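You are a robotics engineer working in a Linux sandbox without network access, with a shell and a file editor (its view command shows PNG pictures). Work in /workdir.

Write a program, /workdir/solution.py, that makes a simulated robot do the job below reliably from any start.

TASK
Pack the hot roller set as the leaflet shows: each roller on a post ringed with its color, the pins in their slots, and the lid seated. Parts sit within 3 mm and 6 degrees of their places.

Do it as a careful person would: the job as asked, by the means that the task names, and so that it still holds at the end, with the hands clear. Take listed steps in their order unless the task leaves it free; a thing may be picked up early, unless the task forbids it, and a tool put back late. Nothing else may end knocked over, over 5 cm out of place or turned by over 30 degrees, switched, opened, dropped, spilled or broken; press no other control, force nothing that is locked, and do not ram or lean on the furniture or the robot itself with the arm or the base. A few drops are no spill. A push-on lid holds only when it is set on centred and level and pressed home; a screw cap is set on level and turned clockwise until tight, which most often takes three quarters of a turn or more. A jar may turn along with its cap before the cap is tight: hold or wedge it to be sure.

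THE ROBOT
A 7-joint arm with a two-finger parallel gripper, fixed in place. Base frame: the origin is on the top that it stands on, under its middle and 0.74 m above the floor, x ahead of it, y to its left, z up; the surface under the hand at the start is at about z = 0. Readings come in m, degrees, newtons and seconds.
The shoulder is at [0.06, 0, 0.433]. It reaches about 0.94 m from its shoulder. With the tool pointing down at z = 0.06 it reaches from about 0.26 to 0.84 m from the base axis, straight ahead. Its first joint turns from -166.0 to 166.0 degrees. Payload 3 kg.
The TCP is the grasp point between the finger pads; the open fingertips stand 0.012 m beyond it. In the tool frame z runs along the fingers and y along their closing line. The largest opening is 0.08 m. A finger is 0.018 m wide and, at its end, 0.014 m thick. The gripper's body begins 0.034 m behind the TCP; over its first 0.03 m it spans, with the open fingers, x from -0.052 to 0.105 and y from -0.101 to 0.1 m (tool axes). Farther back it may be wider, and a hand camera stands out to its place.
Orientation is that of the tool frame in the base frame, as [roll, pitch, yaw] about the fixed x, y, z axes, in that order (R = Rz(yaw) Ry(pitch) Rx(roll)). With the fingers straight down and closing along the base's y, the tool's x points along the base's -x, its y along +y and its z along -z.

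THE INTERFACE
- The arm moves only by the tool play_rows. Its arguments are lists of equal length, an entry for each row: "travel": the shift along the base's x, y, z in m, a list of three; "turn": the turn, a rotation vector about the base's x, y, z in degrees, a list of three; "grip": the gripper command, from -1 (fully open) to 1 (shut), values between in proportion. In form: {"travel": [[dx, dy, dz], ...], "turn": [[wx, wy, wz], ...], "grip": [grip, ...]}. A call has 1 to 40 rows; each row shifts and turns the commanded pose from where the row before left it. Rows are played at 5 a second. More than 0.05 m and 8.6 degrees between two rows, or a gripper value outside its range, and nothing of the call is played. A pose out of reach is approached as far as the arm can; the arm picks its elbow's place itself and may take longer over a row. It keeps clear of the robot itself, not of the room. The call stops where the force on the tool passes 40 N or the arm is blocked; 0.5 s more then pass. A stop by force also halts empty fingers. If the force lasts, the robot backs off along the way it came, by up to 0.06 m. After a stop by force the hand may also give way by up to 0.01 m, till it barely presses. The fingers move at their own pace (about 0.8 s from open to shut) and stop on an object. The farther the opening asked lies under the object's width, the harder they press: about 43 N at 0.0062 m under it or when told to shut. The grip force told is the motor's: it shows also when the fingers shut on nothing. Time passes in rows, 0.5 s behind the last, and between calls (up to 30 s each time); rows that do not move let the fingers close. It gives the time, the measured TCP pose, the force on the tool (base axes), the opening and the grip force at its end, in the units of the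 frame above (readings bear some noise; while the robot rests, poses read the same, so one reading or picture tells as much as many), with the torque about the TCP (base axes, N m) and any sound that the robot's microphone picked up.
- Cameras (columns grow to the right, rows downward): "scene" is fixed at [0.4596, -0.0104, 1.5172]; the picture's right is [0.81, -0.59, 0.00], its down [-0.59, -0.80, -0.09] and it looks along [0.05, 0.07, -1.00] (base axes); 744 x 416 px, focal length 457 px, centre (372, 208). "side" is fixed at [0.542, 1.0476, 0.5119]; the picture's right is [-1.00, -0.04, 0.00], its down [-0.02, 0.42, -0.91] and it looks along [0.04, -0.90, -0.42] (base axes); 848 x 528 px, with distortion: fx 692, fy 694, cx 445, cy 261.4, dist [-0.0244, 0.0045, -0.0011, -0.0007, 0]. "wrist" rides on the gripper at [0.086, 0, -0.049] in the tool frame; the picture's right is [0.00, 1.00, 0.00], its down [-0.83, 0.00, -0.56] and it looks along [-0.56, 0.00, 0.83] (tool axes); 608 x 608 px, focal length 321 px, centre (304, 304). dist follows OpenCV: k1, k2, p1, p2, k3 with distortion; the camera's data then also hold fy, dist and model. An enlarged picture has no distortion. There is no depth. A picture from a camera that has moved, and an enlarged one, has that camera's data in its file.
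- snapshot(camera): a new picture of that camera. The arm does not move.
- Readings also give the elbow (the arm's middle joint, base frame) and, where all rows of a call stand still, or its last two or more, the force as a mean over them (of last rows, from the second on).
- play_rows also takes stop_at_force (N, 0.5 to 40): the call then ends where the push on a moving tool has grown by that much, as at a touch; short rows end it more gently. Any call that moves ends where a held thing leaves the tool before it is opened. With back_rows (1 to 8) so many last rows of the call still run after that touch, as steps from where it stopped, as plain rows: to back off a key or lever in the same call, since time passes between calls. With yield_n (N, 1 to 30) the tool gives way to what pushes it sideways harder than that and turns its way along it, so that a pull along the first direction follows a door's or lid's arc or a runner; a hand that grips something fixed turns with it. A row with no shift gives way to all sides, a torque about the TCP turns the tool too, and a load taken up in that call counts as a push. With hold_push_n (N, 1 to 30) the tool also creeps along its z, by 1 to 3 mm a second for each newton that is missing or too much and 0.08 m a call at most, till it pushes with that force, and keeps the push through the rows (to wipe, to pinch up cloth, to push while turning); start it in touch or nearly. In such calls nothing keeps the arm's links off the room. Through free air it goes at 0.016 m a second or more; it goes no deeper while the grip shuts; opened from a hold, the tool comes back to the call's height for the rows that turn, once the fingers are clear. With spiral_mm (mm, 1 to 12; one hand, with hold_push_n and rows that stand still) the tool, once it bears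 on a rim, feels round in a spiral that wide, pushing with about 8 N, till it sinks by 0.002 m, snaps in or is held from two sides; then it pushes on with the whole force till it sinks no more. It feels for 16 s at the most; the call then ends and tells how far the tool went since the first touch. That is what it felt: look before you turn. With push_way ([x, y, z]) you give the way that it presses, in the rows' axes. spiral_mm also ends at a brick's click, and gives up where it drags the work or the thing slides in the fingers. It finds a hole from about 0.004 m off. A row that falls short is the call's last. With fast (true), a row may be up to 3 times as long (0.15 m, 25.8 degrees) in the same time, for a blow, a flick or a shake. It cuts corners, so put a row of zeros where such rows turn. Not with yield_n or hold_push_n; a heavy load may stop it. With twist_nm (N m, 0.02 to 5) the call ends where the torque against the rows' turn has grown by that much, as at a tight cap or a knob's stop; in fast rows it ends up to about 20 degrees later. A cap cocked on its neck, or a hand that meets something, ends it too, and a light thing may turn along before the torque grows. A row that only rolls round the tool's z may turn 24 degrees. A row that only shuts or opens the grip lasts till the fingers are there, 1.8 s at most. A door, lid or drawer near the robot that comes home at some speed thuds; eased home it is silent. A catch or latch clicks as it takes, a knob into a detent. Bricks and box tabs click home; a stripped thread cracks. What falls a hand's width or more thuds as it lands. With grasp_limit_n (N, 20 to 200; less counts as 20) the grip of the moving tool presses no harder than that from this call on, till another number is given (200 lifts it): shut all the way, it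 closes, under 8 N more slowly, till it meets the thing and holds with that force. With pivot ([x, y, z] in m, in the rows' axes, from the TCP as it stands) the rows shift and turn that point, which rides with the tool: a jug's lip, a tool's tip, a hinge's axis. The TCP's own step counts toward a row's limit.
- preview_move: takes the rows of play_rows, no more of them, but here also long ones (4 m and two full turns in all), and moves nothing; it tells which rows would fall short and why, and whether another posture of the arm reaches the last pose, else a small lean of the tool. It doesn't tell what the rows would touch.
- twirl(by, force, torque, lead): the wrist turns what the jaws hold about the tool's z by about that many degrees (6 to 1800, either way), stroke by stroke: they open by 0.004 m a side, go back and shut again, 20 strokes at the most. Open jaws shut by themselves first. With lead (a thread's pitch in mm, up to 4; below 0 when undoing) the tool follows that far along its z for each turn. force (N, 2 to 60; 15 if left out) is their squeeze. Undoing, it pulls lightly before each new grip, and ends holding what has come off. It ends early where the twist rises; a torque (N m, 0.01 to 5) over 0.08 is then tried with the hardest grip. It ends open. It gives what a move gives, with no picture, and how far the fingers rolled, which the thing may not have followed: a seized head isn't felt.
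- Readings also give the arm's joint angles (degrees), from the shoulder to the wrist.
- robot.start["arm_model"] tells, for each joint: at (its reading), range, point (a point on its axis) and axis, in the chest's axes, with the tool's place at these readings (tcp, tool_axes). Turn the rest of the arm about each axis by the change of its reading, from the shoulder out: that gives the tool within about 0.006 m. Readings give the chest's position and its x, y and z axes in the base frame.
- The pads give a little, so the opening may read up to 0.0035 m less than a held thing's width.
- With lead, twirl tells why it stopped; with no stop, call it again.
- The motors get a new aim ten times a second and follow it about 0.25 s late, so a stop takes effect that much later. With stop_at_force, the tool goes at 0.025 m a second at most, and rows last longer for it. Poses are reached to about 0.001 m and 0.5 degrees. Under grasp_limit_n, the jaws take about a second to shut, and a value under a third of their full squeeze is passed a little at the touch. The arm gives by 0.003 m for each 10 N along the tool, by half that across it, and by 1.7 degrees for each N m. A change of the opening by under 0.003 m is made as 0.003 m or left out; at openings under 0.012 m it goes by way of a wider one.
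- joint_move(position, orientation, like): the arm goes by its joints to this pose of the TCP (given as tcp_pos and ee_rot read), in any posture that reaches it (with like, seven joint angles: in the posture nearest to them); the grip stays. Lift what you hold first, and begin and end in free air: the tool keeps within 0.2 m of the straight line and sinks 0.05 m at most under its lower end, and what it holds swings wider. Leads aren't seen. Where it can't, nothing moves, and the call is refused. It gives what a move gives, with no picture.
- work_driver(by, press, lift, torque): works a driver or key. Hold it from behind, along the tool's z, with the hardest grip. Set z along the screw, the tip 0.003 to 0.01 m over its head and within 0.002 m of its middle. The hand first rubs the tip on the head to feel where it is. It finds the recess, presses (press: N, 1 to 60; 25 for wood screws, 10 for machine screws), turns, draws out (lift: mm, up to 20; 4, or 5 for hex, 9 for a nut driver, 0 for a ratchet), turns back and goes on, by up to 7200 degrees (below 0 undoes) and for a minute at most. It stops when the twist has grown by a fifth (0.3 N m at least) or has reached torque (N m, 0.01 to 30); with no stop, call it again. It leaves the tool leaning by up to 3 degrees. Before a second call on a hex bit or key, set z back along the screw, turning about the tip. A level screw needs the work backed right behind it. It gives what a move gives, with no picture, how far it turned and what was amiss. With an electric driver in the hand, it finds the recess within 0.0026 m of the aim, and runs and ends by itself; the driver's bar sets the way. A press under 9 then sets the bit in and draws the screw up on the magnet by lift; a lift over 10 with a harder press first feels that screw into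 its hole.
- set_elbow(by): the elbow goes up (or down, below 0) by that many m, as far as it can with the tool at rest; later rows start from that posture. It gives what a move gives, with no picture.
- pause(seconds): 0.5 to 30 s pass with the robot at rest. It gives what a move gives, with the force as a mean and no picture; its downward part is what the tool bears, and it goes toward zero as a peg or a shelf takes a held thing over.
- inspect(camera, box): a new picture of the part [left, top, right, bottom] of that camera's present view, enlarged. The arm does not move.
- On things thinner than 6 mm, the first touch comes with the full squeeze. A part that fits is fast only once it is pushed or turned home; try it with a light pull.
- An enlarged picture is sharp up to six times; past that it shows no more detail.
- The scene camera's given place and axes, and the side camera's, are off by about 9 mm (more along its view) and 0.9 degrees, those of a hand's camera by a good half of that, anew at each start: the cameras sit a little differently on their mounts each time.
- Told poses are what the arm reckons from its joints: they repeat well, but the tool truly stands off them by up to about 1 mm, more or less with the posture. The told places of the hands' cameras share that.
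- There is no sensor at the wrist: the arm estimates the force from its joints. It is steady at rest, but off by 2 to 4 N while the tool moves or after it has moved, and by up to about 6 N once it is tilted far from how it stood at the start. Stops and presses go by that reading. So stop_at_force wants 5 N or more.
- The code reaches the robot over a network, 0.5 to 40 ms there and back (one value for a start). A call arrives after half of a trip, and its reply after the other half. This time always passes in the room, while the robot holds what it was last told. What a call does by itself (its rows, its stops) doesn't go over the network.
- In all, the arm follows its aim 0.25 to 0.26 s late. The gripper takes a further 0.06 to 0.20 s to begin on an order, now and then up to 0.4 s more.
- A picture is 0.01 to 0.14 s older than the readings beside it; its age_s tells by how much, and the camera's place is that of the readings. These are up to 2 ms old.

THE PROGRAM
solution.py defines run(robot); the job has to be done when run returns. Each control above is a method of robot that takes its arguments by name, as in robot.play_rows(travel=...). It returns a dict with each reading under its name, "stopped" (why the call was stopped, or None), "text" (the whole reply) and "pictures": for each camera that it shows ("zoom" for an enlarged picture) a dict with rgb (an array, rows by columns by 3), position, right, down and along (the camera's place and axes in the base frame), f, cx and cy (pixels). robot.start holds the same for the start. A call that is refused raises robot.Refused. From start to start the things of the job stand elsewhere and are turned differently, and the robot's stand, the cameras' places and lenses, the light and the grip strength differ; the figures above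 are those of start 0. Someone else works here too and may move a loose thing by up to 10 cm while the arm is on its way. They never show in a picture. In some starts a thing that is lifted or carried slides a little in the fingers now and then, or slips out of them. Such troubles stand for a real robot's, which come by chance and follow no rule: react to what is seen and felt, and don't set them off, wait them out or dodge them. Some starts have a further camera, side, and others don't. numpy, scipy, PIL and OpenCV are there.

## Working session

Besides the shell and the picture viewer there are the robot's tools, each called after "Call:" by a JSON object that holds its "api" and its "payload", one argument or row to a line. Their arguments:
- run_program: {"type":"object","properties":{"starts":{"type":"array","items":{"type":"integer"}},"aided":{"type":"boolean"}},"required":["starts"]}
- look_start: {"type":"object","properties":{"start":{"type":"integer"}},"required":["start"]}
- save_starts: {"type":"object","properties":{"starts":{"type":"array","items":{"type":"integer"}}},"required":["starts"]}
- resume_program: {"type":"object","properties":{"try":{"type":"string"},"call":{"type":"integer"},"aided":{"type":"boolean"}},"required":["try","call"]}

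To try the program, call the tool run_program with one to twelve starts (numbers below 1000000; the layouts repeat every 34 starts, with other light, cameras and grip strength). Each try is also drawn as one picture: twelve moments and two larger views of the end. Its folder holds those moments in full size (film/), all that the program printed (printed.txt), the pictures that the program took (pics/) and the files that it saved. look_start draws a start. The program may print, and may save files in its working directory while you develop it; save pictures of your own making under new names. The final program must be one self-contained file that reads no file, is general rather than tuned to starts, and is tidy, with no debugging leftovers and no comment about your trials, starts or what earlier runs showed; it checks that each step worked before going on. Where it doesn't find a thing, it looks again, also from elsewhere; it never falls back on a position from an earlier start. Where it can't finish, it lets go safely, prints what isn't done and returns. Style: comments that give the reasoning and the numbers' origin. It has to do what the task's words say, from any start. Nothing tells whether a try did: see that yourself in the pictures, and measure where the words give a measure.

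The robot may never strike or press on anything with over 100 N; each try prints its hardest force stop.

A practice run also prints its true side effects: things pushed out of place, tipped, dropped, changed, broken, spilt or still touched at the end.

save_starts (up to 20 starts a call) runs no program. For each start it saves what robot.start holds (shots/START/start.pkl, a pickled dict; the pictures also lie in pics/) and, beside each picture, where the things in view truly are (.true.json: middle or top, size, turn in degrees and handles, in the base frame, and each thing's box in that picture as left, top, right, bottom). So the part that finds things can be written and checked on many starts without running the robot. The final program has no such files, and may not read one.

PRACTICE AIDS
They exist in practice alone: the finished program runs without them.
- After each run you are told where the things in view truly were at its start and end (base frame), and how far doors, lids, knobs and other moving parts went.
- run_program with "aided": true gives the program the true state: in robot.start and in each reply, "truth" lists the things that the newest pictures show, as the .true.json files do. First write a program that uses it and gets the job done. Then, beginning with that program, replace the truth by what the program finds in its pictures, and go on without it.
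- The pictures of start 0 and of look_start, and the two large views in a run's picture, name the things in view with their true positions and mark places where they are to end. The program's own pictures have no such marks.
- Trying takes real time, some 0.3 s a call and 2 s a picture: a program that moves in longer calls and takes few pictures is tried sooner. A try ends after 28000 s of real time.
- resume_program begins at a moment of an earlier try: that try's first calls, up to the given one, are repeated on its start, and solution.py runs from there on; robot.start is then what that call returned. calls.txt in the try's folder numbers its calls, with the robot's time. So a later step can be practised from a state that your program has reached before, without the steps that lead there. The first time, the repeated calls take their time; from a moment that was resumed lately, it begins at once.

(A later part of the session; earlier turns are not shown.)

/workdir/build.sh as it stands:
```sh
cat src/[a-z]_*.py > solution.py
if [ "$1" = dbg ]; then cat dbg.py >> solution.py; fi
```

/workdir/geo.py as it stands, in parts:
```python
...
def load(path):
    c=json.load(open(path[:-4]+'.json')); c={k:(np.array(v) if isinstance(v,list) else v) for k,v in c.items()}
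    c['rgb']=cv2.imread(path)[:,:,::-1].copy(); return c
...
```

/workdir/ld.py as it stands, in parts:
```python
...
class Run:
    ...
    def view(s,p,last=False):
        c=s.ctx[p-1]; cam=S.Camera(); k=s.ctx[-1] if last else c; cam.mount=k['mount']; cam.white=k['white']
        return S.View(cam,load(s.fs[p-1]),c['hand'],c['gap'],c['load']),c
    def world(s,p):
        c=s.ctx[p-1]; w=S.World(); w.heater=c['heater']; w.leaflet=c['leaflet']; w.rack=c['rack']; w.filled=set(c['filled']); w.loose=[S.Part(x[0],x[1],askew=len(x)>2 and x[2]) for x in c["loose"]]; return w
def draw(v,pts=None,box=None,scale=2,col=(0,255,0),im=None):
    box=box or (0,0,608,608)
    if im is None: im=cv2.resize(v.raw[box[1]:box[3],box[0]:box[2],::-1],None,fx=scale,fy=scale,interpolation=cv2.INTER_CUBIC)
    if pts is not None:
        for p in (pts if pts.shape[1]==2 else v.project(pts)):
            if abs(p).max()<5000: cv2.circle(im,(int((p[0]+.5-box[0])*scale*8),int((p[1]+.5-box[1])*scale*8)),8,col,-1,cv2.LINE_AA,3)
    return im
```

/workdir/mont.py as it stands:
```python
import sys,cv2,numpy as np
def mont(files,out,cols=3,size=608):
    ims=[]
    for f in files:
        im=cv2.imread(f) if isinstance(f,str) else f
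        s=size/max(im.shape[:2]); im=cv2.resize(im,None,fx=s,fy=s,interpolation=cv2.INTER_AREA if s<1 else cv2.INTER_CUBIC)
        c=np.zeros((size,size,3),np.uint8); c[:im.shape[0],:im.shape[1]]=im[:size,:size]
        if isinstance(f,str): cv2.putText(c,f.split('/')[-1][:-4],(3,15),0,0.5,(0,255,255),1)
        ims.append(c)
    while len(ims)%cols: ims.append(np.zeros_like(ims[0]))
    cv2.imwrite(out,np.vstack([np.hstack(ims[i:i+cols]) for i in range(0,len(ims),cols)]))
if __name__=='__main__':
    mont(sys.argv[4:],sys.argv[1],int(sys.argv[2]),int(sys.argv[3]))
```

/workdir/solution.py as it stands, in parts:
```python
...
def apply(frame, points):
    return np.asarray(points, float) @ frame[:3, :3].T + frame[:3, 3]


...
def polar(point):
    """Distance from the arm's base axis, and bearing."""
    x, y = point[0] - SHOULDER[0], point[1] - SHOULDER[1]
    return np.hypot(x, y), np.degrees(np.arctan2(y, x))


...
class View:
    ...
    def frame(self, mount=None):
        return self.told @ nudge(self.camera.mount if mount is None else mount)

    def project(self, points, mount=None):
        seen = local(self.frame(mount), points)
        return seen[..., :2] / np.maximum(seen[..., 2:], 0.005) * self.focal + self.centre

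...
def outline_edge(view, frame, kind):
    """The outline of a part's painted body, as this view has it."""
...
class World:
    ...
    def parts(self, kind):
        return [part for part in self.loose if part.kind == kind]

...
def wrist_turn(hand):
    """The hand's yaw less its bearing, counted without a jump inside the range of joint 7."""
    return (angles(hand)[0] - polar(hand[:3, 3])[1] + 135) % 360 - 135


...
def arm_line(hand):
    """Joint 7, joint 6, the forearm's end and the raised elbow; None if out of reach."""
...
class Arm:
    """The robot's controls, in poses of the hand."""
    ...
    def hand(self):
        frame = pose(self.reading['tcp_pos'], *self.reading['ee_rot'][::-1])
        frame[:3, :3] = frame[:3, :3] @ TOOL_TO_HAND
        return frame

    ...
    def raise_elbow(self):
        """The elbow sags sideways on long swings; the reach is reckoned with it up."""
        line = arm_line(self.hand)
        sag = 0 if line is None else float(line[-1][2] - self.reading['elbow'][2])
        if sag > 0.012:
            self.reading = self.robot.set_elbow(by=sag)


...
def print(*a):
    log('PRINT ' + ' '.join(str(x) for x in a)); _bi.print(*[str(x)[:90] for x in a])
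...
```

Call:
{"api": "run_program", "payload": {
  "starts": [70,45,60,65,80,54],
  "aided": true
}}

```text
start 70: the program ran to its end; ended at 523 s after 460 calls; force stops 0; side effects: none; picture: runs/013_start70/film.png
truly, at the start (base frame, m): roller heater middle [0.272, 0.189, 0.046], turned -94.0 degrees; jumbo roller middle [0.167, -0.252, 0.031], turned -147.0 degrees; jumbo roller middle [0.33, -0.335, 0.031], turned 145.0 degrees; jumbo roller middle [0.354, -0.047, 0.031], turned -169.0 degrees; jumbo roller middle [0.449, 0.071, 0.031], turned -179.0 degrees; large roller middle [0.371, -0.139, 0.031], turned 111.0 degrees; large roller middle [0.446, -0.022, 0.031], turned -68.0 degrees; large roller middle [0.127, 0.247, 0.031], turned -125.0 degrees; small roller middle [0.435, -0.169, 0.031], turned 90.0 degrees; small roller middle [0.485, -0.232, 0.031], turned 112.0 degrees; roller pin middle [0.289, 0.426, 0.035], turned -97.0 degrees; roller pin middle [0.319, 0.422, 0.035], turned -97.0 degrees; roller pin middle [0.349, 0.419, 0.035], turned -97.0 degrees; roller pin middle [0.375, 0.416, 0.035], turned -97.0 degrees; roller pin middle [0.405, 0.412, 0.035], turned -97.0 degrees; roller lid middle [0.401, 0.639, 0.051], turned 125.0 degrees
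truly, at the end (base frame, m): roller heater middle [0.272, 0.189, 0.046], turned -94.0 degrees; jumbo roller middle [0.312, 0.296, 0.077], turned -32.0 degrees; jumbo roller middle [0.308, 0.241, 0.077], turned -114.0 degrees; jumbo roller middle [0.304, 0.186, 0.077], turned -128.0 degrees; jumbo roller middle [0.3, 0.131, 0.077], turned -153.0 degrees; large roller middle [0.239, 0.211, 0.077], turned -150.0 degrees; large roller middle [0.245, 0.304, 0.077], turned -26.0 degrees; large roller middle [0.242, 0.258, 0.077], turned -144.0 degrees; small roller middle [0.233, 0.126, 0.077], turned 146.0 degrees; small roller middle [0.236, 0.167, 0.077], turned -161.0 degrees; roller pin middle [0.242, 0.078, 0.08], turned -94.0 degrees; roller pin middle [0.215, 0.08, 0.08], turned -94.0 degrees; roller pin middle [0.289, 0.075, 0.08], turned -94.0 degrees; roller pin middle [0.265, 0.076, 0.08], turned -94.0 degrees; roller pin middle [0.313, 0.072, 0.08], turned -94.0 degrees; roller lid middle [0.273, 0.189, 0.09], turned 86.0 degrees
Setback: no grip leaves room for the large roller.
Done: all rollers and pins are packed and the lid is seated.

start 45: the program ran to its end; ended at 615 s after 502 calls; force stops 0; side effects: none; picture: runs/013_start45/film.png
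truly, at the start (base frame, m): roller heater middle [0.178, -0.348, 0.046], turned -162.0 degrees; jumbo roller middle [0.285, -0.784, 0.031], turned 73.0 degrees; jumbo roller middle [0.392, -0.65, 0.031], turned -79.0 degrees; jumbo roller middle [0.502, -0.661, 0.031], turned -131.0 degrees; jumbo roller middle [0.176, -0.652, 0.031], turned 176.0 degrees; large roller middle [0.171, -0.514, 0.031], turned 130.0 degrees; large roller middle [0.292, -0.524, 0.031], turned -97.0 degrees; large roller middle [0.454, -0.366, 0.031], turned 127.0 degrees; small roller middle [0.451, -0.46, 0.031], turned -41.0 degrees; small roller middle [0.349, -0.529, 0.031], turned -38.0 degrees; roller pin middle [0.168, -0.13, 0.035], turned -92.0 degrees; roller pin middle [0.198, -0.131, 0.035], turned -92.0 degrees; roller pin middle [0.228, -0.131, 0.035], turned -92.0 degrees; roller pin middle [0.255, -0.132, 0.035], turned -92.0 degrees; roller pin middle [0.285, -0.133, 0.035], turned -92.0 degrees; roller lid middle [0.38, 0.111, 0.051], turned -49.0 degrees
truly, at the end (base frame, m): roller heater middle [0.178, -0.348, 0.046], turned -162.0 degrees; jumbo roller middle [0.293, -0.345, 0.077], turned 79.0 degrees; jumbo roller middle [0.24, -0.361, 0.077], turned -61.0 degrees; jumbo roller middle [0.188, -0.379, 0.077], turned -144.0 degrees; jumbo roller middle [0.136, -0.395, 0.077], turned -151.0 degrees; large roller middle [0.231, -0.294, 0.077], turned 133.0 degrees; large roller middle [0.187, -0.308, 0.077], turned -19.0 degrees; large roller middle [0.276, -0.28, 0.077], turned -154.0 degrees; small roller middle [0.145, -0.322, 0.077], turned -27.0 degrees; small roller middle [0.106, -0.335, 0.077], turned -4.0 degrees; roller pin middle [0.17, -0.145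, 0.035], turned -98.0 degrees; roller pin middle [0.085, -0.427, 0.08], turned 18.0 degrees; roller pin middle [0.229, -0.154, 0.035], turned -98.0 degrees; roller pin middle [0.254, -0.157, 0.035], turned -98.0 degrees; roller pin middle [0.286, -0.163, 0.035], turned -94.0 degrees; roller lid middle [0.38, 0.111, 0.051], turned -49.0 degrees
Setback: the jumbo roller does not go into its place.
Setback: the fingers did not get hold of the pin.
Setback: the fingers did not get hold of the pin.
Setback: the fingers did not get hold of the pin.
Setback: the fingers did not get hold of the pin.
Setback: the fingers did not get hold of the pin.
Setback: the fingers did not get hold of the pin.
Setback: the fingers did not get hold of the pin.
Setback: the fingers did not get hold of the pin.
Not done; still to be packed: 4 x pin, 1 x lid.

start 60: the program ran to its end; ended at 481 s after 369 calls; force stops 0; side effects: none; picture: runs/013_start60/film.png
truly, at the start (base frame, m): roller heater middle [0.336, -0.056, 0.046], turned 41.0 degrees; jumbo roller middle [0.7, -0.218, 0.031], turned -121.0 degrees; jumbo roller middle [0.687, -0.089, 0.031], turned 65.0 degrees; jumbo roller middle [0.87, -0.192, 0.031], turned 135.0 degrees; jumbo roller middle [0.826, -0.136, 0.031], turned -130.0 degrees; large roller middle [0.523, -0.052, 0.031], turned 159.0 degrees; large roller middle [0.43, -0.164, 0.031], turned -143.0 degrees; large roller middle [0.547, -0.134, 0.031], turned 107.0 degrees; small roller middle [0.468, -0.241, 0.031], turned -122.0 degrees; small roller middle [0.61, -0.406, 0.031], turned 15.0 degrees; roller pin middle [0.229, 0.039, 0.035], turned -22.0 degrees; roller pin middle [0.24, 0.067, 0.035], turned -22.0 degrees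; roller pin middle [0.252, 0.094, 0.035], turned -22.0 degrees; roller pin middle [0.262, 0.119, 0.035], turned -22.0 degrees; roller pin middle [0.273, 0.147, 0.035], turned -22.0 degrees; roller lid middle [0.252, 0.384, 0.051], turned -126.0 degrees
truly, at the end (base frame, m): roller heater middle [0.336, -0.056, 0.046], turned 41.0 degrees; jumbo roller middle [0.274, -0.068, 0.077], turned -125.0 degrees; jumbo roller middle [0.232, -0.104, 0.077], turned 46.0 degrees; jumbo roller middle [0.357, 0.005, 0.077], turned 11.0 degrees; jumbo roller middle [0.315, -0.031, 0.077], turned 151.0 degrees; large roller middle [0.345, -0.096, 0.077], turned -113.0 degrees; large roller middle [0.308, -0.126, 0.077], turned -146.0 degrees; large roller middle [0.273, -0.157, 0.077], turned 117.0 degrees; small roller middle [0.408, -0.039, 0.077], turned -95.0 degrees; small roller middle [0.378, -0.066, 0.077], turned 41.0 degrees; roller pin middle [0.389, 0.056, 0.08], turned 41.0 degrees; roller pin middle [0.421, 0.018, 0.08], turned 41.0 degrees; roller pin middle [0.453, -0.018, 0.08], turned 41.0 degrees; roller pin middle [0.406, 0.035, 0.08], turned 41.0 degrees; roller pin middle [0.438, 0.0, 0.08], turned 41.0 degrees; roller lid middle [0.336, -0.056, 0.09], turned -139.0 degrees
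Done: all rollers and pins are packed and the lid is seated.

start 65: the program ran to its end; ended at 581 s after 14138 calls; force stops 0; side effects: none; picture: runs/013_start65/film.png
truly, at the start (base frame, m): roller heater middle [0.413, -0.015, 0.046], turned -46.0 degrees; jumbo roller middle [0.71, -0.195, 0.031], turned 60.0 degrees; jumbo roller middle [0.308, -0.109, 0.031], turned 11.0 degrees; jumbo roller middle [0.579, -0.308, 0.031], turned -44.0 degrees; jumbo roller middle [0.744, -0.117, 0.031], turned -60.0 degrees; large roller middle [0.511, 0.091, 0.031], turned -92.0 degrees; large roller middle [0.635, -0.151, 0.031], turned -131.0 degrees; large roller middle [0.782, -0.387, 0.031], turned -125.0 degrees; small roller middle [0.673, -0.082, 0.031], turned 118.0 degrees; small roller middle [0.821, -0.135, 0.031], turned 127.0 degrees; roller pin middle [0.245, 0.128, 0.035], turned -48.0 degrees; roller pin middle [0.267, 0.148, 0.035], turned -48.0 degrees; roller pin middle [0.29, 0.168, 0.035], turned -48.0 degrees; roller pin middle [0.309, 0.186, 0.035], turned -48.0 degrees; roller pin middle [0.332, 0.206, 0.035], turned -48.0 degrees; roller lid middle [0.247, 0.361, 0.051], turned -151.0 degrees
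truly, at the end (base frame, m): roller heater middle [0.413, -0.015, 0.046], turned -46.0 degrees; jumbo roller middle [0.398, 0.047, 0.077], turned 75.0 degrees; jumbo roller middle [0.361, 0.086, 0.077], turned 11.0 degrees; jumbo roller middle [0.511, -0.329, 0.031], turned -44.0 degrees; jumbo roller middle [0.744, -0.117, 0.031], turned -60.0 degrees; large roller middle [0.511, 0.091, 0.031], turned -92.0 degrees; large roller middle [0.635, -0.151, 0.031], turned -131.0 degrees; large roller middle [0.782, -0.387, 0.031], turned -125.0 degrees; small roller middle [0.673, -0.082, 0.031], turned 118.0 degrees; small roller middle [0.821, -0.135, 0.031], turned 127.0 degrees; roller pin middle [0.245, 0.128, 0.035], turned -48.0 degrees; roller pin middle [0.267, 0.148, 0.035], turned -48.0 degrees; roller pin middle [0.29, 0.168, 0.035], turned -48.0 degrees; roller pin middle [0.309, 0.186, 0.035], turned -48.0 degrees; roller pin middle [0.332, 0.206, 0.035], turned -48.0 degrees; roller lid middle [0.247, 0.361, 0.051], turned -151.0 degrees
Setback: there is no place to look from.
Setback: no grip leaves room for the jumbo roller.
Setback: there is no place to look from.
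Setback: no grip leaves room for the jumbo roller.
Setback: there is no place to look from.
Setback: no grip leaves room for the jumbo roller.
Setback: there is no place to look from.
Setback: no grip leaves room for the jumbo roller.
Setback: there is no place to look from.
Setback: no grip leaves room for the jumbo roller.
Setback: there is no place to look from.
Setback: no grip leaves room for the jumbo roller.
Setback: there is no place to look from.
Setback: no grip leaves room for the jumbo roller.
Setback: there is no place to look from.
Not done; still to be packed: 2 x jumbo roller, 3 x large roller, 2 x small roller, 5 x pi

start 80: the program ran to its end; ended at 457 s after 368 calls; force stops 0; side effects: none; picture: runs/013_start80/film.png
truly, at the start (base frame, m): roller heater middle [0.397, -0.333, 0.046], turned -95.0 degrees; jumbo roller middle [0.32, -0.781, 0.031], turned 27.0 degrees; jumbo roller middle [0.389, -0.659, 0.031], turned -46.0 degrees; jumbo roller middle [0.512, -0.537, 0.031], turned 31.0 degrees; jumbo roller middle [0.134, -0.757, 0.031], turned 157.0 degrees; large roller middle [0.223, -0.349, 0.031], turned -133.0 degrees; large roller middle [0.133, -0.608, 0.031], turned -54.0 degrees; large roller middle [0.23, -0.456, 0.031], turned -179.0 degrees; small roller middle [0.157, -0.442, 0.031], turned -70.0 degrees; small roller middle [0.479, -0.672, 0.031], turned 12.0 degrees; roller pin middle [0.147, -0.206, 0.035], turned -83.0 degrees; roller pin middle [0.177, -0.202, 0.035], turned -83.0 degrees; roller pin middle [0.207, -0.198, 0.035], turned -83.0 degrees; roller pin middle [0.233, -0.195, 0.035], turned -83.0 degrees; roller pin middle [0.263, -0.191, 0.035], turned -83.0 degrees; roller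 lid middle [0.328, 0.085, 0.051], turned -25.0 degrees
truly, at the end (base frame, m): roller heater middle [0.397, -0.333, 0.046], turned -95.0 degrees; jumbo roller middle [0.438, -0.226, 0.077], turned 67.0 degrees; jumbo roller middle [0.433, -0.281, 0.077], turned -51.0 degrees; jumbo roller middle [0.424, -0.39, 0.077], turned -4.0 degrees; jumbo roller middle [0.429, -0.336, 0.077], turned 168.0 degrees; large roller middle [0.372, -0.216, 0.077], turned -122.0 degrees; large roller middle [0.368, -0.263, 0.077], turned -59.0 degrees; large roller middle [0.364, -0.31, 0.077], turned 160.0 degrees; small roller middle [0.36, -0.354, 0.077], turned -75.0 degrees; small roller middle [0.357, -0.395, 0.077], turned 7.0 degrees; roller pin middle [0.386, -0.446, 0.08], turned -95.0 degrees; roller pin middle [0.362, -0.443, 0.08], turned -95.0 degrees; roller pin middle [0.338, -0.442, 0.08], turned -95.0 degrees; roller pin middle [0.433, -0.45, 0.08], turned -95.0 degrees; roller pin middle [0.411, -0.448, 0.08], turned -95.0 degrees; roller lid middle [0.397, -0.333, 0.09], turned -95.0 degrees
Done: all rollers and pins are packed and the lid is seated.

start 54: the program ran to its end; ended at 491 s after 370 calls; force stops 0; side effects: none; picture: runs/013_start54/film.png
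truly, at the start (base frame, m): roller heater middle [0.355, -0.089, 0.046], turned -142.0 degrees; jumbo roller middle [0.244, -0.391, 0.031], turned -83.0 degrees; jumbo roller middle [0.129, -0.201, 0.031], turned -167.0 degrees; jumbo roller middle [0.183, -0.453, 0.031], turned 4.0 degrees; jumbo roller middle [0.174, -0.286, 0.031], turned -159.0 degrees; large roller middle [0.148, -0.386, 0.031], turned 26.0 degrees; large roller middle [0.046, -0.213, 0.031], turned 71.0 degrees; large roller middle [0.287, 0.082, 0.031], turned -41.0 degrees; small roller middle [-0.015, -0.461, 0.031], turned -11.0 degrees; small roller middle [0.376, -0.264, 0.031], turned 169.0 degrees; roller pin middle [0.399, 0.165, 0.035], turned -134.0 degrees; roller pin middle [0.421, 0.144, 0.035], turned -134.0 degrees; roller pin middle [0.442, 0.123, 0.035], turned -134.0 degrees; roller pin middle [0.461, 0.104, 0.035], turned -134.0 degrees; roller pin middle [0.483, 0.083, 0.035], turned -134.0 degrees; roller lid middle [0.663, 0.209, 0.051], turned -158.0 degrees
truly, at the end (base frame, m): roller heater middle [0.355, -0.089, 0.046], turned -142.0 degrees; jumbo roller middle [0.375, -0.114, 0.077], turned -45.0 degrees; jumbo roller middle [0.418, -0.081, 0.077], turned -114.0 degrees; jumbo roller middle [0.332, -0.149, 0.077], turned 57.0 degrees; jumbo roller middle [0.461, -0.046, 0.077], turned -105.0 degrees; large roller middle [0.349, -0.05, 0.077], turned 139.0 degrees; large roller middle [0.423, 0.009, 0.077], turned 139.0 degrees; large roller middle [0.386, -0.021, 0.077], turned -19.0 degrees; small roller middle [0.283, -0.103, 0.077], turned 57.0 degrees; small roller middle [0.315, -0.077, 0.077], turned -167.0 degrees; roller pin middle [0.238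, -0.123, 0.08], turned -142.0 degrees; roller pin middle [0.252, -0.142, 0.08], turned -142.0 degrees; roller pin middle [0.267, -0.161, 0.08], turned -142.0 degrees; roller pin middle [0.282, -0.18, 0.08], turned -142.0 degrees; roller pin middle [0.297, -0.198, 0.08], turned -142.0 degrees; roller lid middle [0.355, -0.091, 0.09], turned -142.0 degrees
Done: all rollers and pins are packed and the lid is seated.
```

```bash
cd /workdir; awk '!/preview:/{if(n)print "   ("n" previews failed: "last")"; n=0; print; next}{n++; last=substr($0,1,170)}' runs/013_start65/log.txt | grep -v "heater True" | head -30 | cut -c1-230; echo =====; grep -v "heater True" runs/013_start45/log.txt | head -24 | cut -c1-150; echo ...; sed -n '/plan pin/,$p' runs/013_start45/log.txt | grep -v "heater True" | head -40 | cut -c1-150
```

```text
[36 p11 t38] calibrate share 0.97 mount [-0.9 -3.5 -1.9] [ 0.09 -0.49  0.  ] ERR(0.9 0.8 0.0 yaw0.1 tilt 0)
[36 p11 t38] seek small missing 1 near None
[54 p16 t60] plan jumbo m15.8 z0.050 [0. 0.] w0.040 s0.0080 pick r0.68 [17.  0.] place r0.34 [6. 0.] drop 0.000 seat 1
[58 p17 t69] approach True ERR(1.9 1.3 0.0 tilt 0)
[62 p17 t75] grip gap 0.0391
   true in hand [-1.1 -0.3  0.4] tilt 0 gap 0.0391
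[74 p19 t90] plan jumbo m15.6 z0.050 [0. 0.] w0.040 s0.0080 pick r0.27 [24.  0.] place r0.31 [-17.   0.] drop 0.000 seat 0
[78 p20 t97] approach True ERR(0.8 0.4 0.0 tilt 0)
[82 p20 t104] grip gap 0.0380
   true in hand [-0.1 -0.3 -0.1] tilt 0 gap 0.0380
[90 p21 t116] move short 1.5 guarded 10 F [1.8, -0.4, 2.2] STOP
   (36 previews failed:    preview: row 3, 4, 5, 6, 7, 8, 9, 10, 15, 16 (row 3: joint 5, 6 at its end (1 is at the shoulder); short by 0.012 m and 1.0 degrees; another posture of the arm)
[132 p22 t119] plan jumbo m11.9 z0.050 [  0. -20.] w0.040 s0.0080 pick r0.60 [ 16. -20.] place r0.56 [ 21. -20.] drop 0.000 seat None
[137 p23 t133] approach True ERR(2.3 -0.2 0.0 tilt 0)
[141 p23 t139] grip gap 0.0391
   true in hand [-1.7 -0.6  1.2] tilt 0 gap 0.0391
[149 p24 t150] move short 1.0 guarded 10 F [1.8, 1.1, 2.2] STOP
[152 p24 t152] seek jumbo missing 1 near [ 0.513 -0.33   0.031]
   (2168 previews failed:    preview: row 7, 8, 9, 10, 11, 12, 13, 14, 15, 16, 17, 19, 21, 23, 26, 29 (row 7: joint 5, 6 at its end (1 is at the shoulder); short by 0.01 m and 6.0 degrees;)
[2320 p24 t152] PRINT Setback: there is no place to look from.
   (1 previews failed:    preview: row 9, 12, 13, 14, 15, 16, 17, 18 (row 9: joint 6, 7 at its end (1 is at the shoulder); short by 0.009 m and 2.0 degrees; another posture of the arm r)
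[2321 p24 t152] plan NONE [ 0.745 -0.115]
[2321 p24 t152] PRINT Setback: no grip leaves room for the jumbo roller.
[2321 p24 t152] seek jumbo missing 1 near [ 0.745 -0.115  0.031]
   (1688 previews failed:    preview: row 7, 8, 9, 10, 11, 12, 13, 14, 15, 16, 17, 18, 19, 20, 22, 24, 26, 28, 29, 30, 31, 32, 33, 34, 35, 36 (row 7: joint 5, 6 at its end (1 is at the sho)
[4009 p24 t152] PRINT Setback: there is no place to look from.
[4009 p24 t152] plan NONE [ 0.745 -0.115]
[4009 p24 t152] PRINT Setback: no grip leaves room for the jumbo roller.
[4009 p24 t152] seek jumbo missing 1 near [ 0.745 -0.115  0.031]
   (1688 previews failed:    preview: row 7, 8, 9, 10, 11, 12, 13, 14, 15, 16, 17, 18, 19, 20, 22, 24, 26, 28, 29, 30, 31, 32, 33, 34, 35, 36 (row 7: joint 5, 6 at its end (1 is at the sho)
=====
[39 p11 t43] calibrate share 0.97 mount [-3.6  1.6  5.9] [-0.13  0.16 -0.3 ] ERR(-0.2 0.9 0.0 yaw-0.1 tilt 0)
[41 p11 t43] plan jumbo m11.9 z0.050 [  0. -20.] w0.040 s0.0080 pick r0.82 [ 14. -20.] place r0.40 [ 21. -20.] drop 0.000 seat 1
[46 p12 t56] approach True ERR(-0.0 0.5 0.0 tilt 0)
[50 p12 t62] grip gap 0.0380
   true in hand [ 7.2 -0.7 -3.2] tilt 17 gap 0.0377
[57 p13 t72] move short 51.2 guarded 10 F [-0.6, -2.8, 1.1] STOP
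   true in hand [ 6.7 -0.1 -2.6] tilt 17 gap 0.0377
[64 p14 t78] move short 50.9 guarded 10 F [-0.3, -2.1, 1.5] STOP
   true in hand [ 7.8 -0.3 -2.5] tilt 16 gap 0.0377
[71 p15 t83] move short 50.7 guarded 10 F [-0.4, -0.4, 0.5] STOP
   true in hand [ 7.4 -0.3 -2.2] tilt 16 gap 0.0377
[78 p16 t88] move short 50.3 guarded 10 F [-0.5, -2.9, 0.5] STOP
   true in hand [ 7.1  0.3 -1.9] tilt 15 gap 0.0377
[85 p17 t94] move short 50.1 guarded 10 F [-0.8, -2.2, 0.6] STOP
   true in hand [ 6.8 -0.3 -1.7] tilt 15 gap 0.0377
[92 p18 t99] move short 50.0 guarded 10 F [-1.3, -1.2, 0.3] STOP
   true in hand [ 7.4 -0.6 -1.6] tilt 14 gap 0.0377
[99 p19 t104] move short 49.5 guarded 10 F [-0.4, -0.9, 1.6] STOP
[101 p19 t106] PRINT Setback: the jumbo roller does not go into its place.
[104 p19 t114] move short 2.5 guarded 10 F [-0.9, 0.4, 1.4] STOP
[106 p19 t116] seek jumbo missing 1 near [ 0.284 -0.783  0.033]
[112 p20 t119] plan jumbo m11.9 z0.050 [  0. -20.] w0.040 s0.0080 pick r0.82 [ 29. -20.] place r0.41 [ 14. -20.] drop 0.000 seat 0
[116 p21 t126] approach True ERR(-0.9 -0.2 0.0 tilt 0)
[120 p21 t132] grip gap 0.0390
...
[303 p48 t372] plan pin m2.4 z0.062 [ 0. 10.] w0.006 s0.0080 pick r0.26 [-61.  10.] place r0.28 [-56.  10.] drop 0.000 seat None
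[307 p49 t386] approach True ERR(-2.5 0.8 0.0 yaw-0.3 tilt 3)
[312 p49 t393] grip gap 0.0053
[317 p49 t404] seek pin missing 0 near [ 0.226 -0.161  0.   ]
[322 p50 t406] plan pin m2.2 z0.062 [ 0. 30.] w0.006 s0.0080 pick r0.21 [-63.  30.] place r0.43 [105.  30.] drop 0.014 seat 13
[326 p51 t413] approach True ERR(1.2 0.2 0.0 yaw-0.3 tilt 7)
[331 p51 t421] grip gap 0.0055
   true in hand [0.  0.4 0.2] tilt 0 gap 0.0055
[341 p53 t436] seated 13 True share 1.00 off [ 0.5 -1.4  0. ] [1.8 0.  0. ]
[343 p53 t436] plan pin m7.3 z0.062 [ 0. 20.] w0.006 s0.0080 pick r0.23 [-58.  20.] place r0.40 [105.  20.] drop 0.014 seat 12
[347 p54 t443] approach True ERR(1.8 1.0 0.0 yaw-0.6 tilt 4)
[350 p54 t448] move short 15.7 guarded 10 F [-2.9, -2.0, 3.9] STOP
[353 p54 t451] move short 16.2 guarded 10 F [-0.1, -1.4, 0.8] STOP
[356 p54 t454] move short 14.4 guarded 10 F [-1.0, -2.5, 2.2] STOP
[358 p54 t458] PRINT Setback: the fingers did not get hold of the pin.
[358 p54 t458] seek pin missing 0 near [ 0.23  -0.153  0.058]
[363 p55 t460] plan pin m5.3 z0.062 [ 0. 30.] w0.006 s0.0080 pick r0.23 [-64.  30.] place r0.38 [106.  30.] drop 0.014 seat 11
[367 p56 t465] approach True ERR(1.7 0.5 0.0 yaw-0.3 tilt 4)
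[370 p56 t470] move short 16.9 guarded 10 F [-1.6, -2.3, 1.0] STOP
[373 p56 t473] move short 16.8 guarded 10 F [-0.8, -0.7, 2.8] STOP
[376 p56 t476] move short 14.9 guarded 10 F [0.0, -1.7, 2.1] STOP
[378 p56 t479] PRINT Setback: the fingers did not get hold of the pin.
[378 p56 t479] seek pin missing 0 near [ 0.23  -0.153  0.058]
[383 p57 t482] plan pin m6.3 z0.062 [ 0. 40.] w0.006 s0.0080 pick r0.23 [-51.  40.] place r0.38 [106.  40.] drop 0.014 seat 11
[387 p58 t488] approach True ERR(0.5 0.4 0.0 yaw0.1 tilt 4)
[390 p58 t493] move short 14.6 guarded 10 F [-0.9, -1.6, 2.6] STOP
[393 p58 t496] move short 14.6 guarded 10 F [-1.7, -3.9, 1.0] STOP
[396 p58 t499] move short 14.4 guarded 10 F [-1.8, -1.8, 2.1] STOP
[398 p58 t502] PRINT Setback: the fingers did not get hold of the pin.
[398 p58 t502] seek pin missing 0 near [ 0.229 -0.154  0.058]
[403 p59 t504] plan pin m3.4 z0.062 [ 0. 30.] w0.006 s0.0080 pick r0.23 [-51.  30.] place r0.36 [107.  30.] drop 0.014 seat 10
[407 p60 t510] approach True ERR(0.5 0.4 0.0 yaw0.5 tilt 4)
[410 p60 t515] move short 14.5 guarded 10 F [-2.3, -1.9, 2.1] STOP
[413 p60 t518] move short 14.6 guarded 10 F [-0.1, -2.7, -1.3] STOP
[416 p60 t521] move short 14.7 guarded 10 F [-2.5, -1.9, 2.0] STOP
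[418 p60 t524] PRINT Setback: the fingers did not get hold of the pin.
[418 p60 t524] seek pin missing 0 near [ 0.229 -0.154  0.058]
[423 p61 t526] plan pin m2.3 z0.062 [ 0. 20.] w0.006 s0.0080 pick r0.23 [-64.  20.] place r0.38 [106.  20.] drop 0.014 seat 11
[427 p62 t531] approach True ERR(1.2 0.6 0.0 yaw-2.8 tilt 5)
[430 p62 t536] move short 15.8 guarded 10 F [-2.6, -1.7, 1.1] STOP
```

```bash
cd /workdir && sh build.sh && cat > t13.py <<'EOF'
from ld import *
import solution as S
R=Run('013_start45'); ims=[]
for p in (12,13):
    v,c=R.view(p); ims.append(draw(v,None,None,1))
for p in (50,54,58,62):
    v,c=R.view(p); w=R.world(p+1)
    print('p',p)
    tr=sorted([t for t in c['truth'] if 'pin' in t['name'] and t['centre'][2]<.05],key=lambda t:t['centre'][0])
    print('  truth',[(np.round(np.array(t['centre'][:2])*1000,1).tolist(),t['tilt']) for t in tr])
    print('  world',[np.round(x.frame[:2,3]*1000,1).tolist() for x in sorted(w.parts('pin'),key=lambda x:x.frame[0,3])],'rack',np.round(w.rack[:2,3]*1000,1))
    ctr=v.project(np.array([[.23,-.155,.05]]))[0].astype(int); box=(max(ctr[0]-150,0),max(ctr[1]-150,0),min(ctr[0]+150,608),min(ctr[1]+150,608))
    im=draw(v,None,box,2.5)
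    for x in w.parts('pin'): im=draw(v,S.apply(x.frame,S.outline_edge(v,x.frame,'pin')[0]),box,2.5,im=im)
    ims.append(im)
mont(ims,'pics/m.png',3,520)
EOF
python3 t13.py; ls runs/013_start65 | head; sed -n '60,95p' runs/013_start65/calls.txt | cut -c1-220
```

```text
p 50
  truth [([170.0, -145.0], 7), ([199.0, -150.0], 7), ([228.0, -154.0], 4), ([254.0, -157.0], 7), ([286.0, -163.0], 0)]
  world [[168.0, -159.7], [171.4, -145.0], [200.5, -150.0], [228.9, -153.9], [249.9, -157.1], [284.6, -163.0]] rack [ 225.8 -161.1]
p 54
  truth [([170.0, -145.0], 7), ([228.0, -154.0], 4), ([254.0, -157.0], 7), ([286.0, -163.0], 0)]
  world [[171.5, -145.1], [229.8, -153.0], [250.4, -156.0], [285.0, -162.6]] rack [ 227.4 -153.7]
p 58
  truth [([170.0, -145.0], 7), ([229.0, -154.0], 4), ([254.0, -157.0], 7), ([286.0, -163.0], 0)]
  world [[171.1, -145.3], [229.5, -153.6], [249.7, -156.2], [284.9, -163.3]] rack [ 227.4 -153.7]
p 62
  truth [([170.0, -145.0], 7), ([229.0, -154.0], 5), ([254.0, -157.0], 7), ([286.0, -163.0], 0)]
  world [[171.4, -145.3], [230.2, -153.4], [249.9, -156.1], [284.8, -162.7]] rack [ 227.4 -153.7]
calls.txt
ctx.pkl
film
film.png
log.txt
pics
printed.txt
solution.py
60 70.9 s play_rows
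61 73.6 s play_rows
62 75.2 s play_rows
63 77.1 s play_rows
64 78.0 s play_rows
65 78.1 s preview_move
66 82.2 s play_rows
67 82.2 s snapshot
68 83.2 s play_rows
69 86.7 s play_rows
70 88.1 s play_rows
71 89.5 s play_rows
72 89.5 s snapshot
73 93.3 s preview_move
74 93.3 s preview_move
75 94.4 s play_rows
76 94.5 s preview_move
77 97.1 s play_rows
78 97.1 s snapshot
79 98.1 s play_rows
80 99.0 s play_rows
81 101.7 s play_rows
82 103.6 s play_rows
83 105.5 s play_rows
84 106.4 s play_rows
85 106.4 s preview_move
86 111.0 s play_rows
87 111.8 s set_elbow
88 111.9 s snapshot
89 112.8 s play_rows
90 116.5 s play_rows
91 117.2 s play_rows
92 118.1 s play_rows
93 119.4 s play_rows
94 119.5 s snapshot
95 122.1 s preview_move
```

View /workdir/pics/m.png

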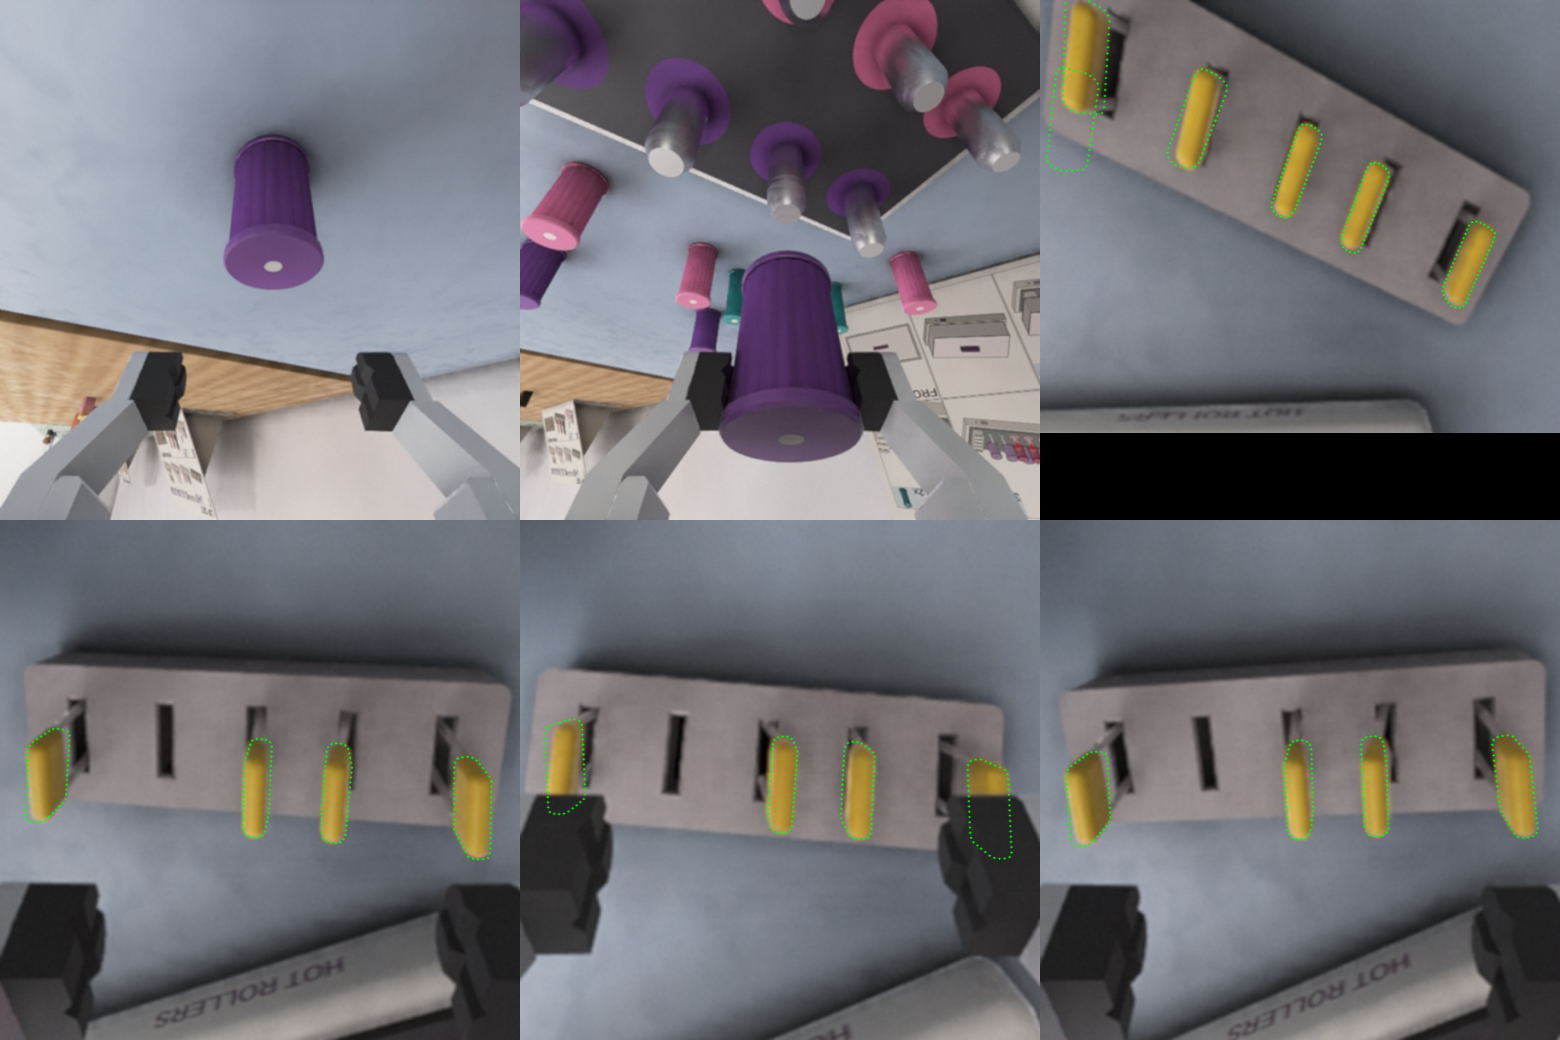

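```bash
cd /workdir && sh build.sh && cat >> solution.py <<'EOF'


def run(robot):
    r = robot.start
    print([k for k in r if k not in ('text', 'pictures')])
    print(r['text'][:700])
    arm = Arm(robot); arm.grip = 1
    def show(tag): print(tag, np.round(polar(arm.hand[:3, 3]), 3), round(arm.hand[2, 3], 3), round(wrist_turn(arm.hand)), arm.reading['joint angles'] if 'joint angles' in arm.reading else [v for k, v in arm.reading.items() if 'joint' in k], arm.reading['elbow'], arm_line(arm.hand) and np.round(arm_line(arm.hand)[-1], 3))
    show('now')
    arm.raise_elbow(); show('elbow'); print(arm.reading['text'][:300])
EOF
python3 - <<'EOF'
import pickle
s=pickle.load(open('/workdir/shots/0/start.pkl','rb'))
print(s.keys()); 
for j in s['arm_model']['joints'] if 'joints' in s['arm_model'] else [s['arm_model']]: print(j)
EOF
```

```text
dict_keys(['stopped', 'text', 'time_s', 'tcp_pos', 'ee_rot', 'wrist_force', 'torque', 'finger_gap', 'grip_force', 'joint angles', 'elbow', 'chest position', 'chest axes', 'pictures', 'arm_model'])
{'at': [4.11, -6.1, 4.32, 137.79, 0.61, 48.26, 8.01], 'range': [[-164.0, 164.0], [-99.0, 99.0], [-164.0, 164.0], [6.0, 174.0], [-164.0, 164.0], [-33.0, 179.0], [-209.0, 119.0]], 'point': [[0.06, 0.0, 0.0], [0.06, 0.0, 0.0], [0.0265, -0.0024, 0.3142], [0.1076, 0.0097, 0.323], [0.4458, 0.058, 0.1291], [0.4458, 0.058, 0.1291], [0.533, 0.0703, 0.0222]], 'axis': [[0.0, 0.0, 1.0], [-0.0717, 0.9974, 0.0], [-0.106, -0.0076, 0.9943], [-0.1462, 0.9892, -0.008], [0.7394, 0.1039, -0.6652], [-0.1392, 0.9903, -0.0001], [0.0007, 0.0, -1.0]], 'slides': [False, False, False, False, False, False, False], 'tcp': [0.5331, 0.0703, -0.0778], 'tool_axes': [[-1.0, 0.0002, -0.0007], [0.0002, 1.0, 0.0], [0.0007, 0.0, -1.0]]}
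```

Call:
{"api": "resume_program", "payload": {
  "try": "013_start65",
  "call": 86
}}

```text
start 65: the program ran to its end; ended at 112 s after 1 calls; force stops 0; side effects: hr jumbo is still touched; picture: runs/014_start65/film.png
truly, at the start (base frame, m): roller heater middle [0.413, -0.015, 0.046], turned -46.0 degrees; jumbo roller middle [0.71, -0.195, 0.031], turned 60.0 degrees; jumbo roller middle [0.308, -0.109, 0.031], turned 11.0 degrees; jumbo roller middle [0.579, -0.308, 0.031], turned -44.0 degrees; jumbo roller middle [0.744, -0.117, 0.031], turned -60.0 degrees; large roller middle [0.511, 0.091, 0.031], turned -92.0 degrees; large roller middle [0.635, -0.151, 0.031], turned -131.0 degrees; large roller middle [0.782, -0.387, 0.031], turned -125.0 degrees; small roller middle [0.673, -0.082, 0.031], turned 118.0 degrees; small roller middle [0.821, -0.135, 0.031], turned 127.0 degrees; roller pin middle [0.245, 0.128, 0.035], turned -48.0 degrees; roller pin middle [0.267, 0.148, 0.035], turned -48.0 degrees; roller pin middle [0.29, 0.168, 0.035], turned -48.0 degrees; roller pin middle [0.309, 0.186, 0.035], turned -48.0 degrees; roller pin middle [0.332, 0.206, 0.035], turned -48.0 degrees; roller lid middle [0.247, 0.361, 0.051], turned -151.0 degrees
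truly, at the end (base frame, m): roller heater middle [0.413, -0.015, 0.046], turned -46.0 degrees; jumbo roller middle [0.398, 0.047, 0.077], turned 75.0 degrees; jumbo roller middle [0.36, 0.086, 0.151], turned 11.0 degrees; jumbo roller middle [0.579, -0.308, 0.031], turned -44.0 degrees; jumbo roller middle [0.744, -0.117, 0.031], turned -60.0 degrees; large roller middle [0.511, 0.091, 0.031], turned -92.0 degrees; large roller middle [0.635, -0.151, 0.031], turned -131.0 degrees; large roller middle [0.782, -0.387, 0.031], turned -125.0 degrees; small roller middle [0.673, -0.082, 0.031], turned 118.0 degrees; small roller middle [0.821, -0.135, 0.031], turned 127.0 degrees; roller pin middle [0.245, 0.128, 0.035], turned -48.0 degrees; roller pin middle [0.267, 0.148, 0.035], turned -48.0 degrees; roller pin middle [0.29, 0.168, 0.035], turned -48.0 degrees; roller pin middle [0.309, 0.186, 0.035], turned -48.0 degrees; roller pin middle [0.332, 0.206, 0.035], turned -48.0 degrees; roller lid middle [0.247, 0.361, 0.051], turned -151.0 degrees
['stopped', 'time_s', 'tcp_pos', 'ee_rot', 'wrist_force', 'mean force', 'torque', 'finger_gap', 'grip_force', 'joint angles', 'elbow', "joints allow a turn about the tool's z of", 'chest position', 'chest axes', 'arm_model']
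time_s: 111.0
tcp_pos: [0.3602, 0.0865, 0.17]
ee_rot: [179.9, -0.2, 179.3]
wrist_force: [2.4, 1.1, 0.7]
mean force: [2.2, 0.09, 0.79]
torque: [-0.16, 0.25, -0.03]
finger_gap: 0.038
grip_force: 25.5
joint angles: [-26.0, 26.9, 53.0, 144.6, 129.8, -27.8, -108.7]
elbow: [0.257, -0.0229, 0.6921]
joints allow a turn about the tool's z of: [260.0, -110.0]
chest position: [0.0001, -0.0001, 0.4331]
chest axes: [[1.0, 0.0, 0.0], [0.0, 1.0, 0.0], [0.0, 0.0, 1.0]]
now [ 0.312 16.074] 0.17 -17 [-26.0, 26.9, 53.0, 144.6, 129.8, -27.8, -108.7] [0.257, -0.0229, 0.6921] [0.148 0.025 0.747]
elbow [ 0.312 16.039] 0.17 -17 [-26.0, 26.8, 52.9, 144.6, 129.8, -27.8, -108.7] [0.2569, -0.0231, 0.693] [0.148 0.025 0.747]
time_s: 111.8
tcp_pos: [0.3602, 0.0863, 0.17]
ee_rot: [-180.0, -0.2, 179.3]
wrist_force: [2.3, 1.1, 0.7]
torque: [-0.16, 0.23, -0.03]
finger_gap: 0.038
grip_force: 25.5
joint angles: [-26.0, 26.8, 52.9, 144.6, 129.8, -27.8, -108.7]
elbow: [0.2569, -0.0231, 0.693]
out of reach, approached as far as t
```

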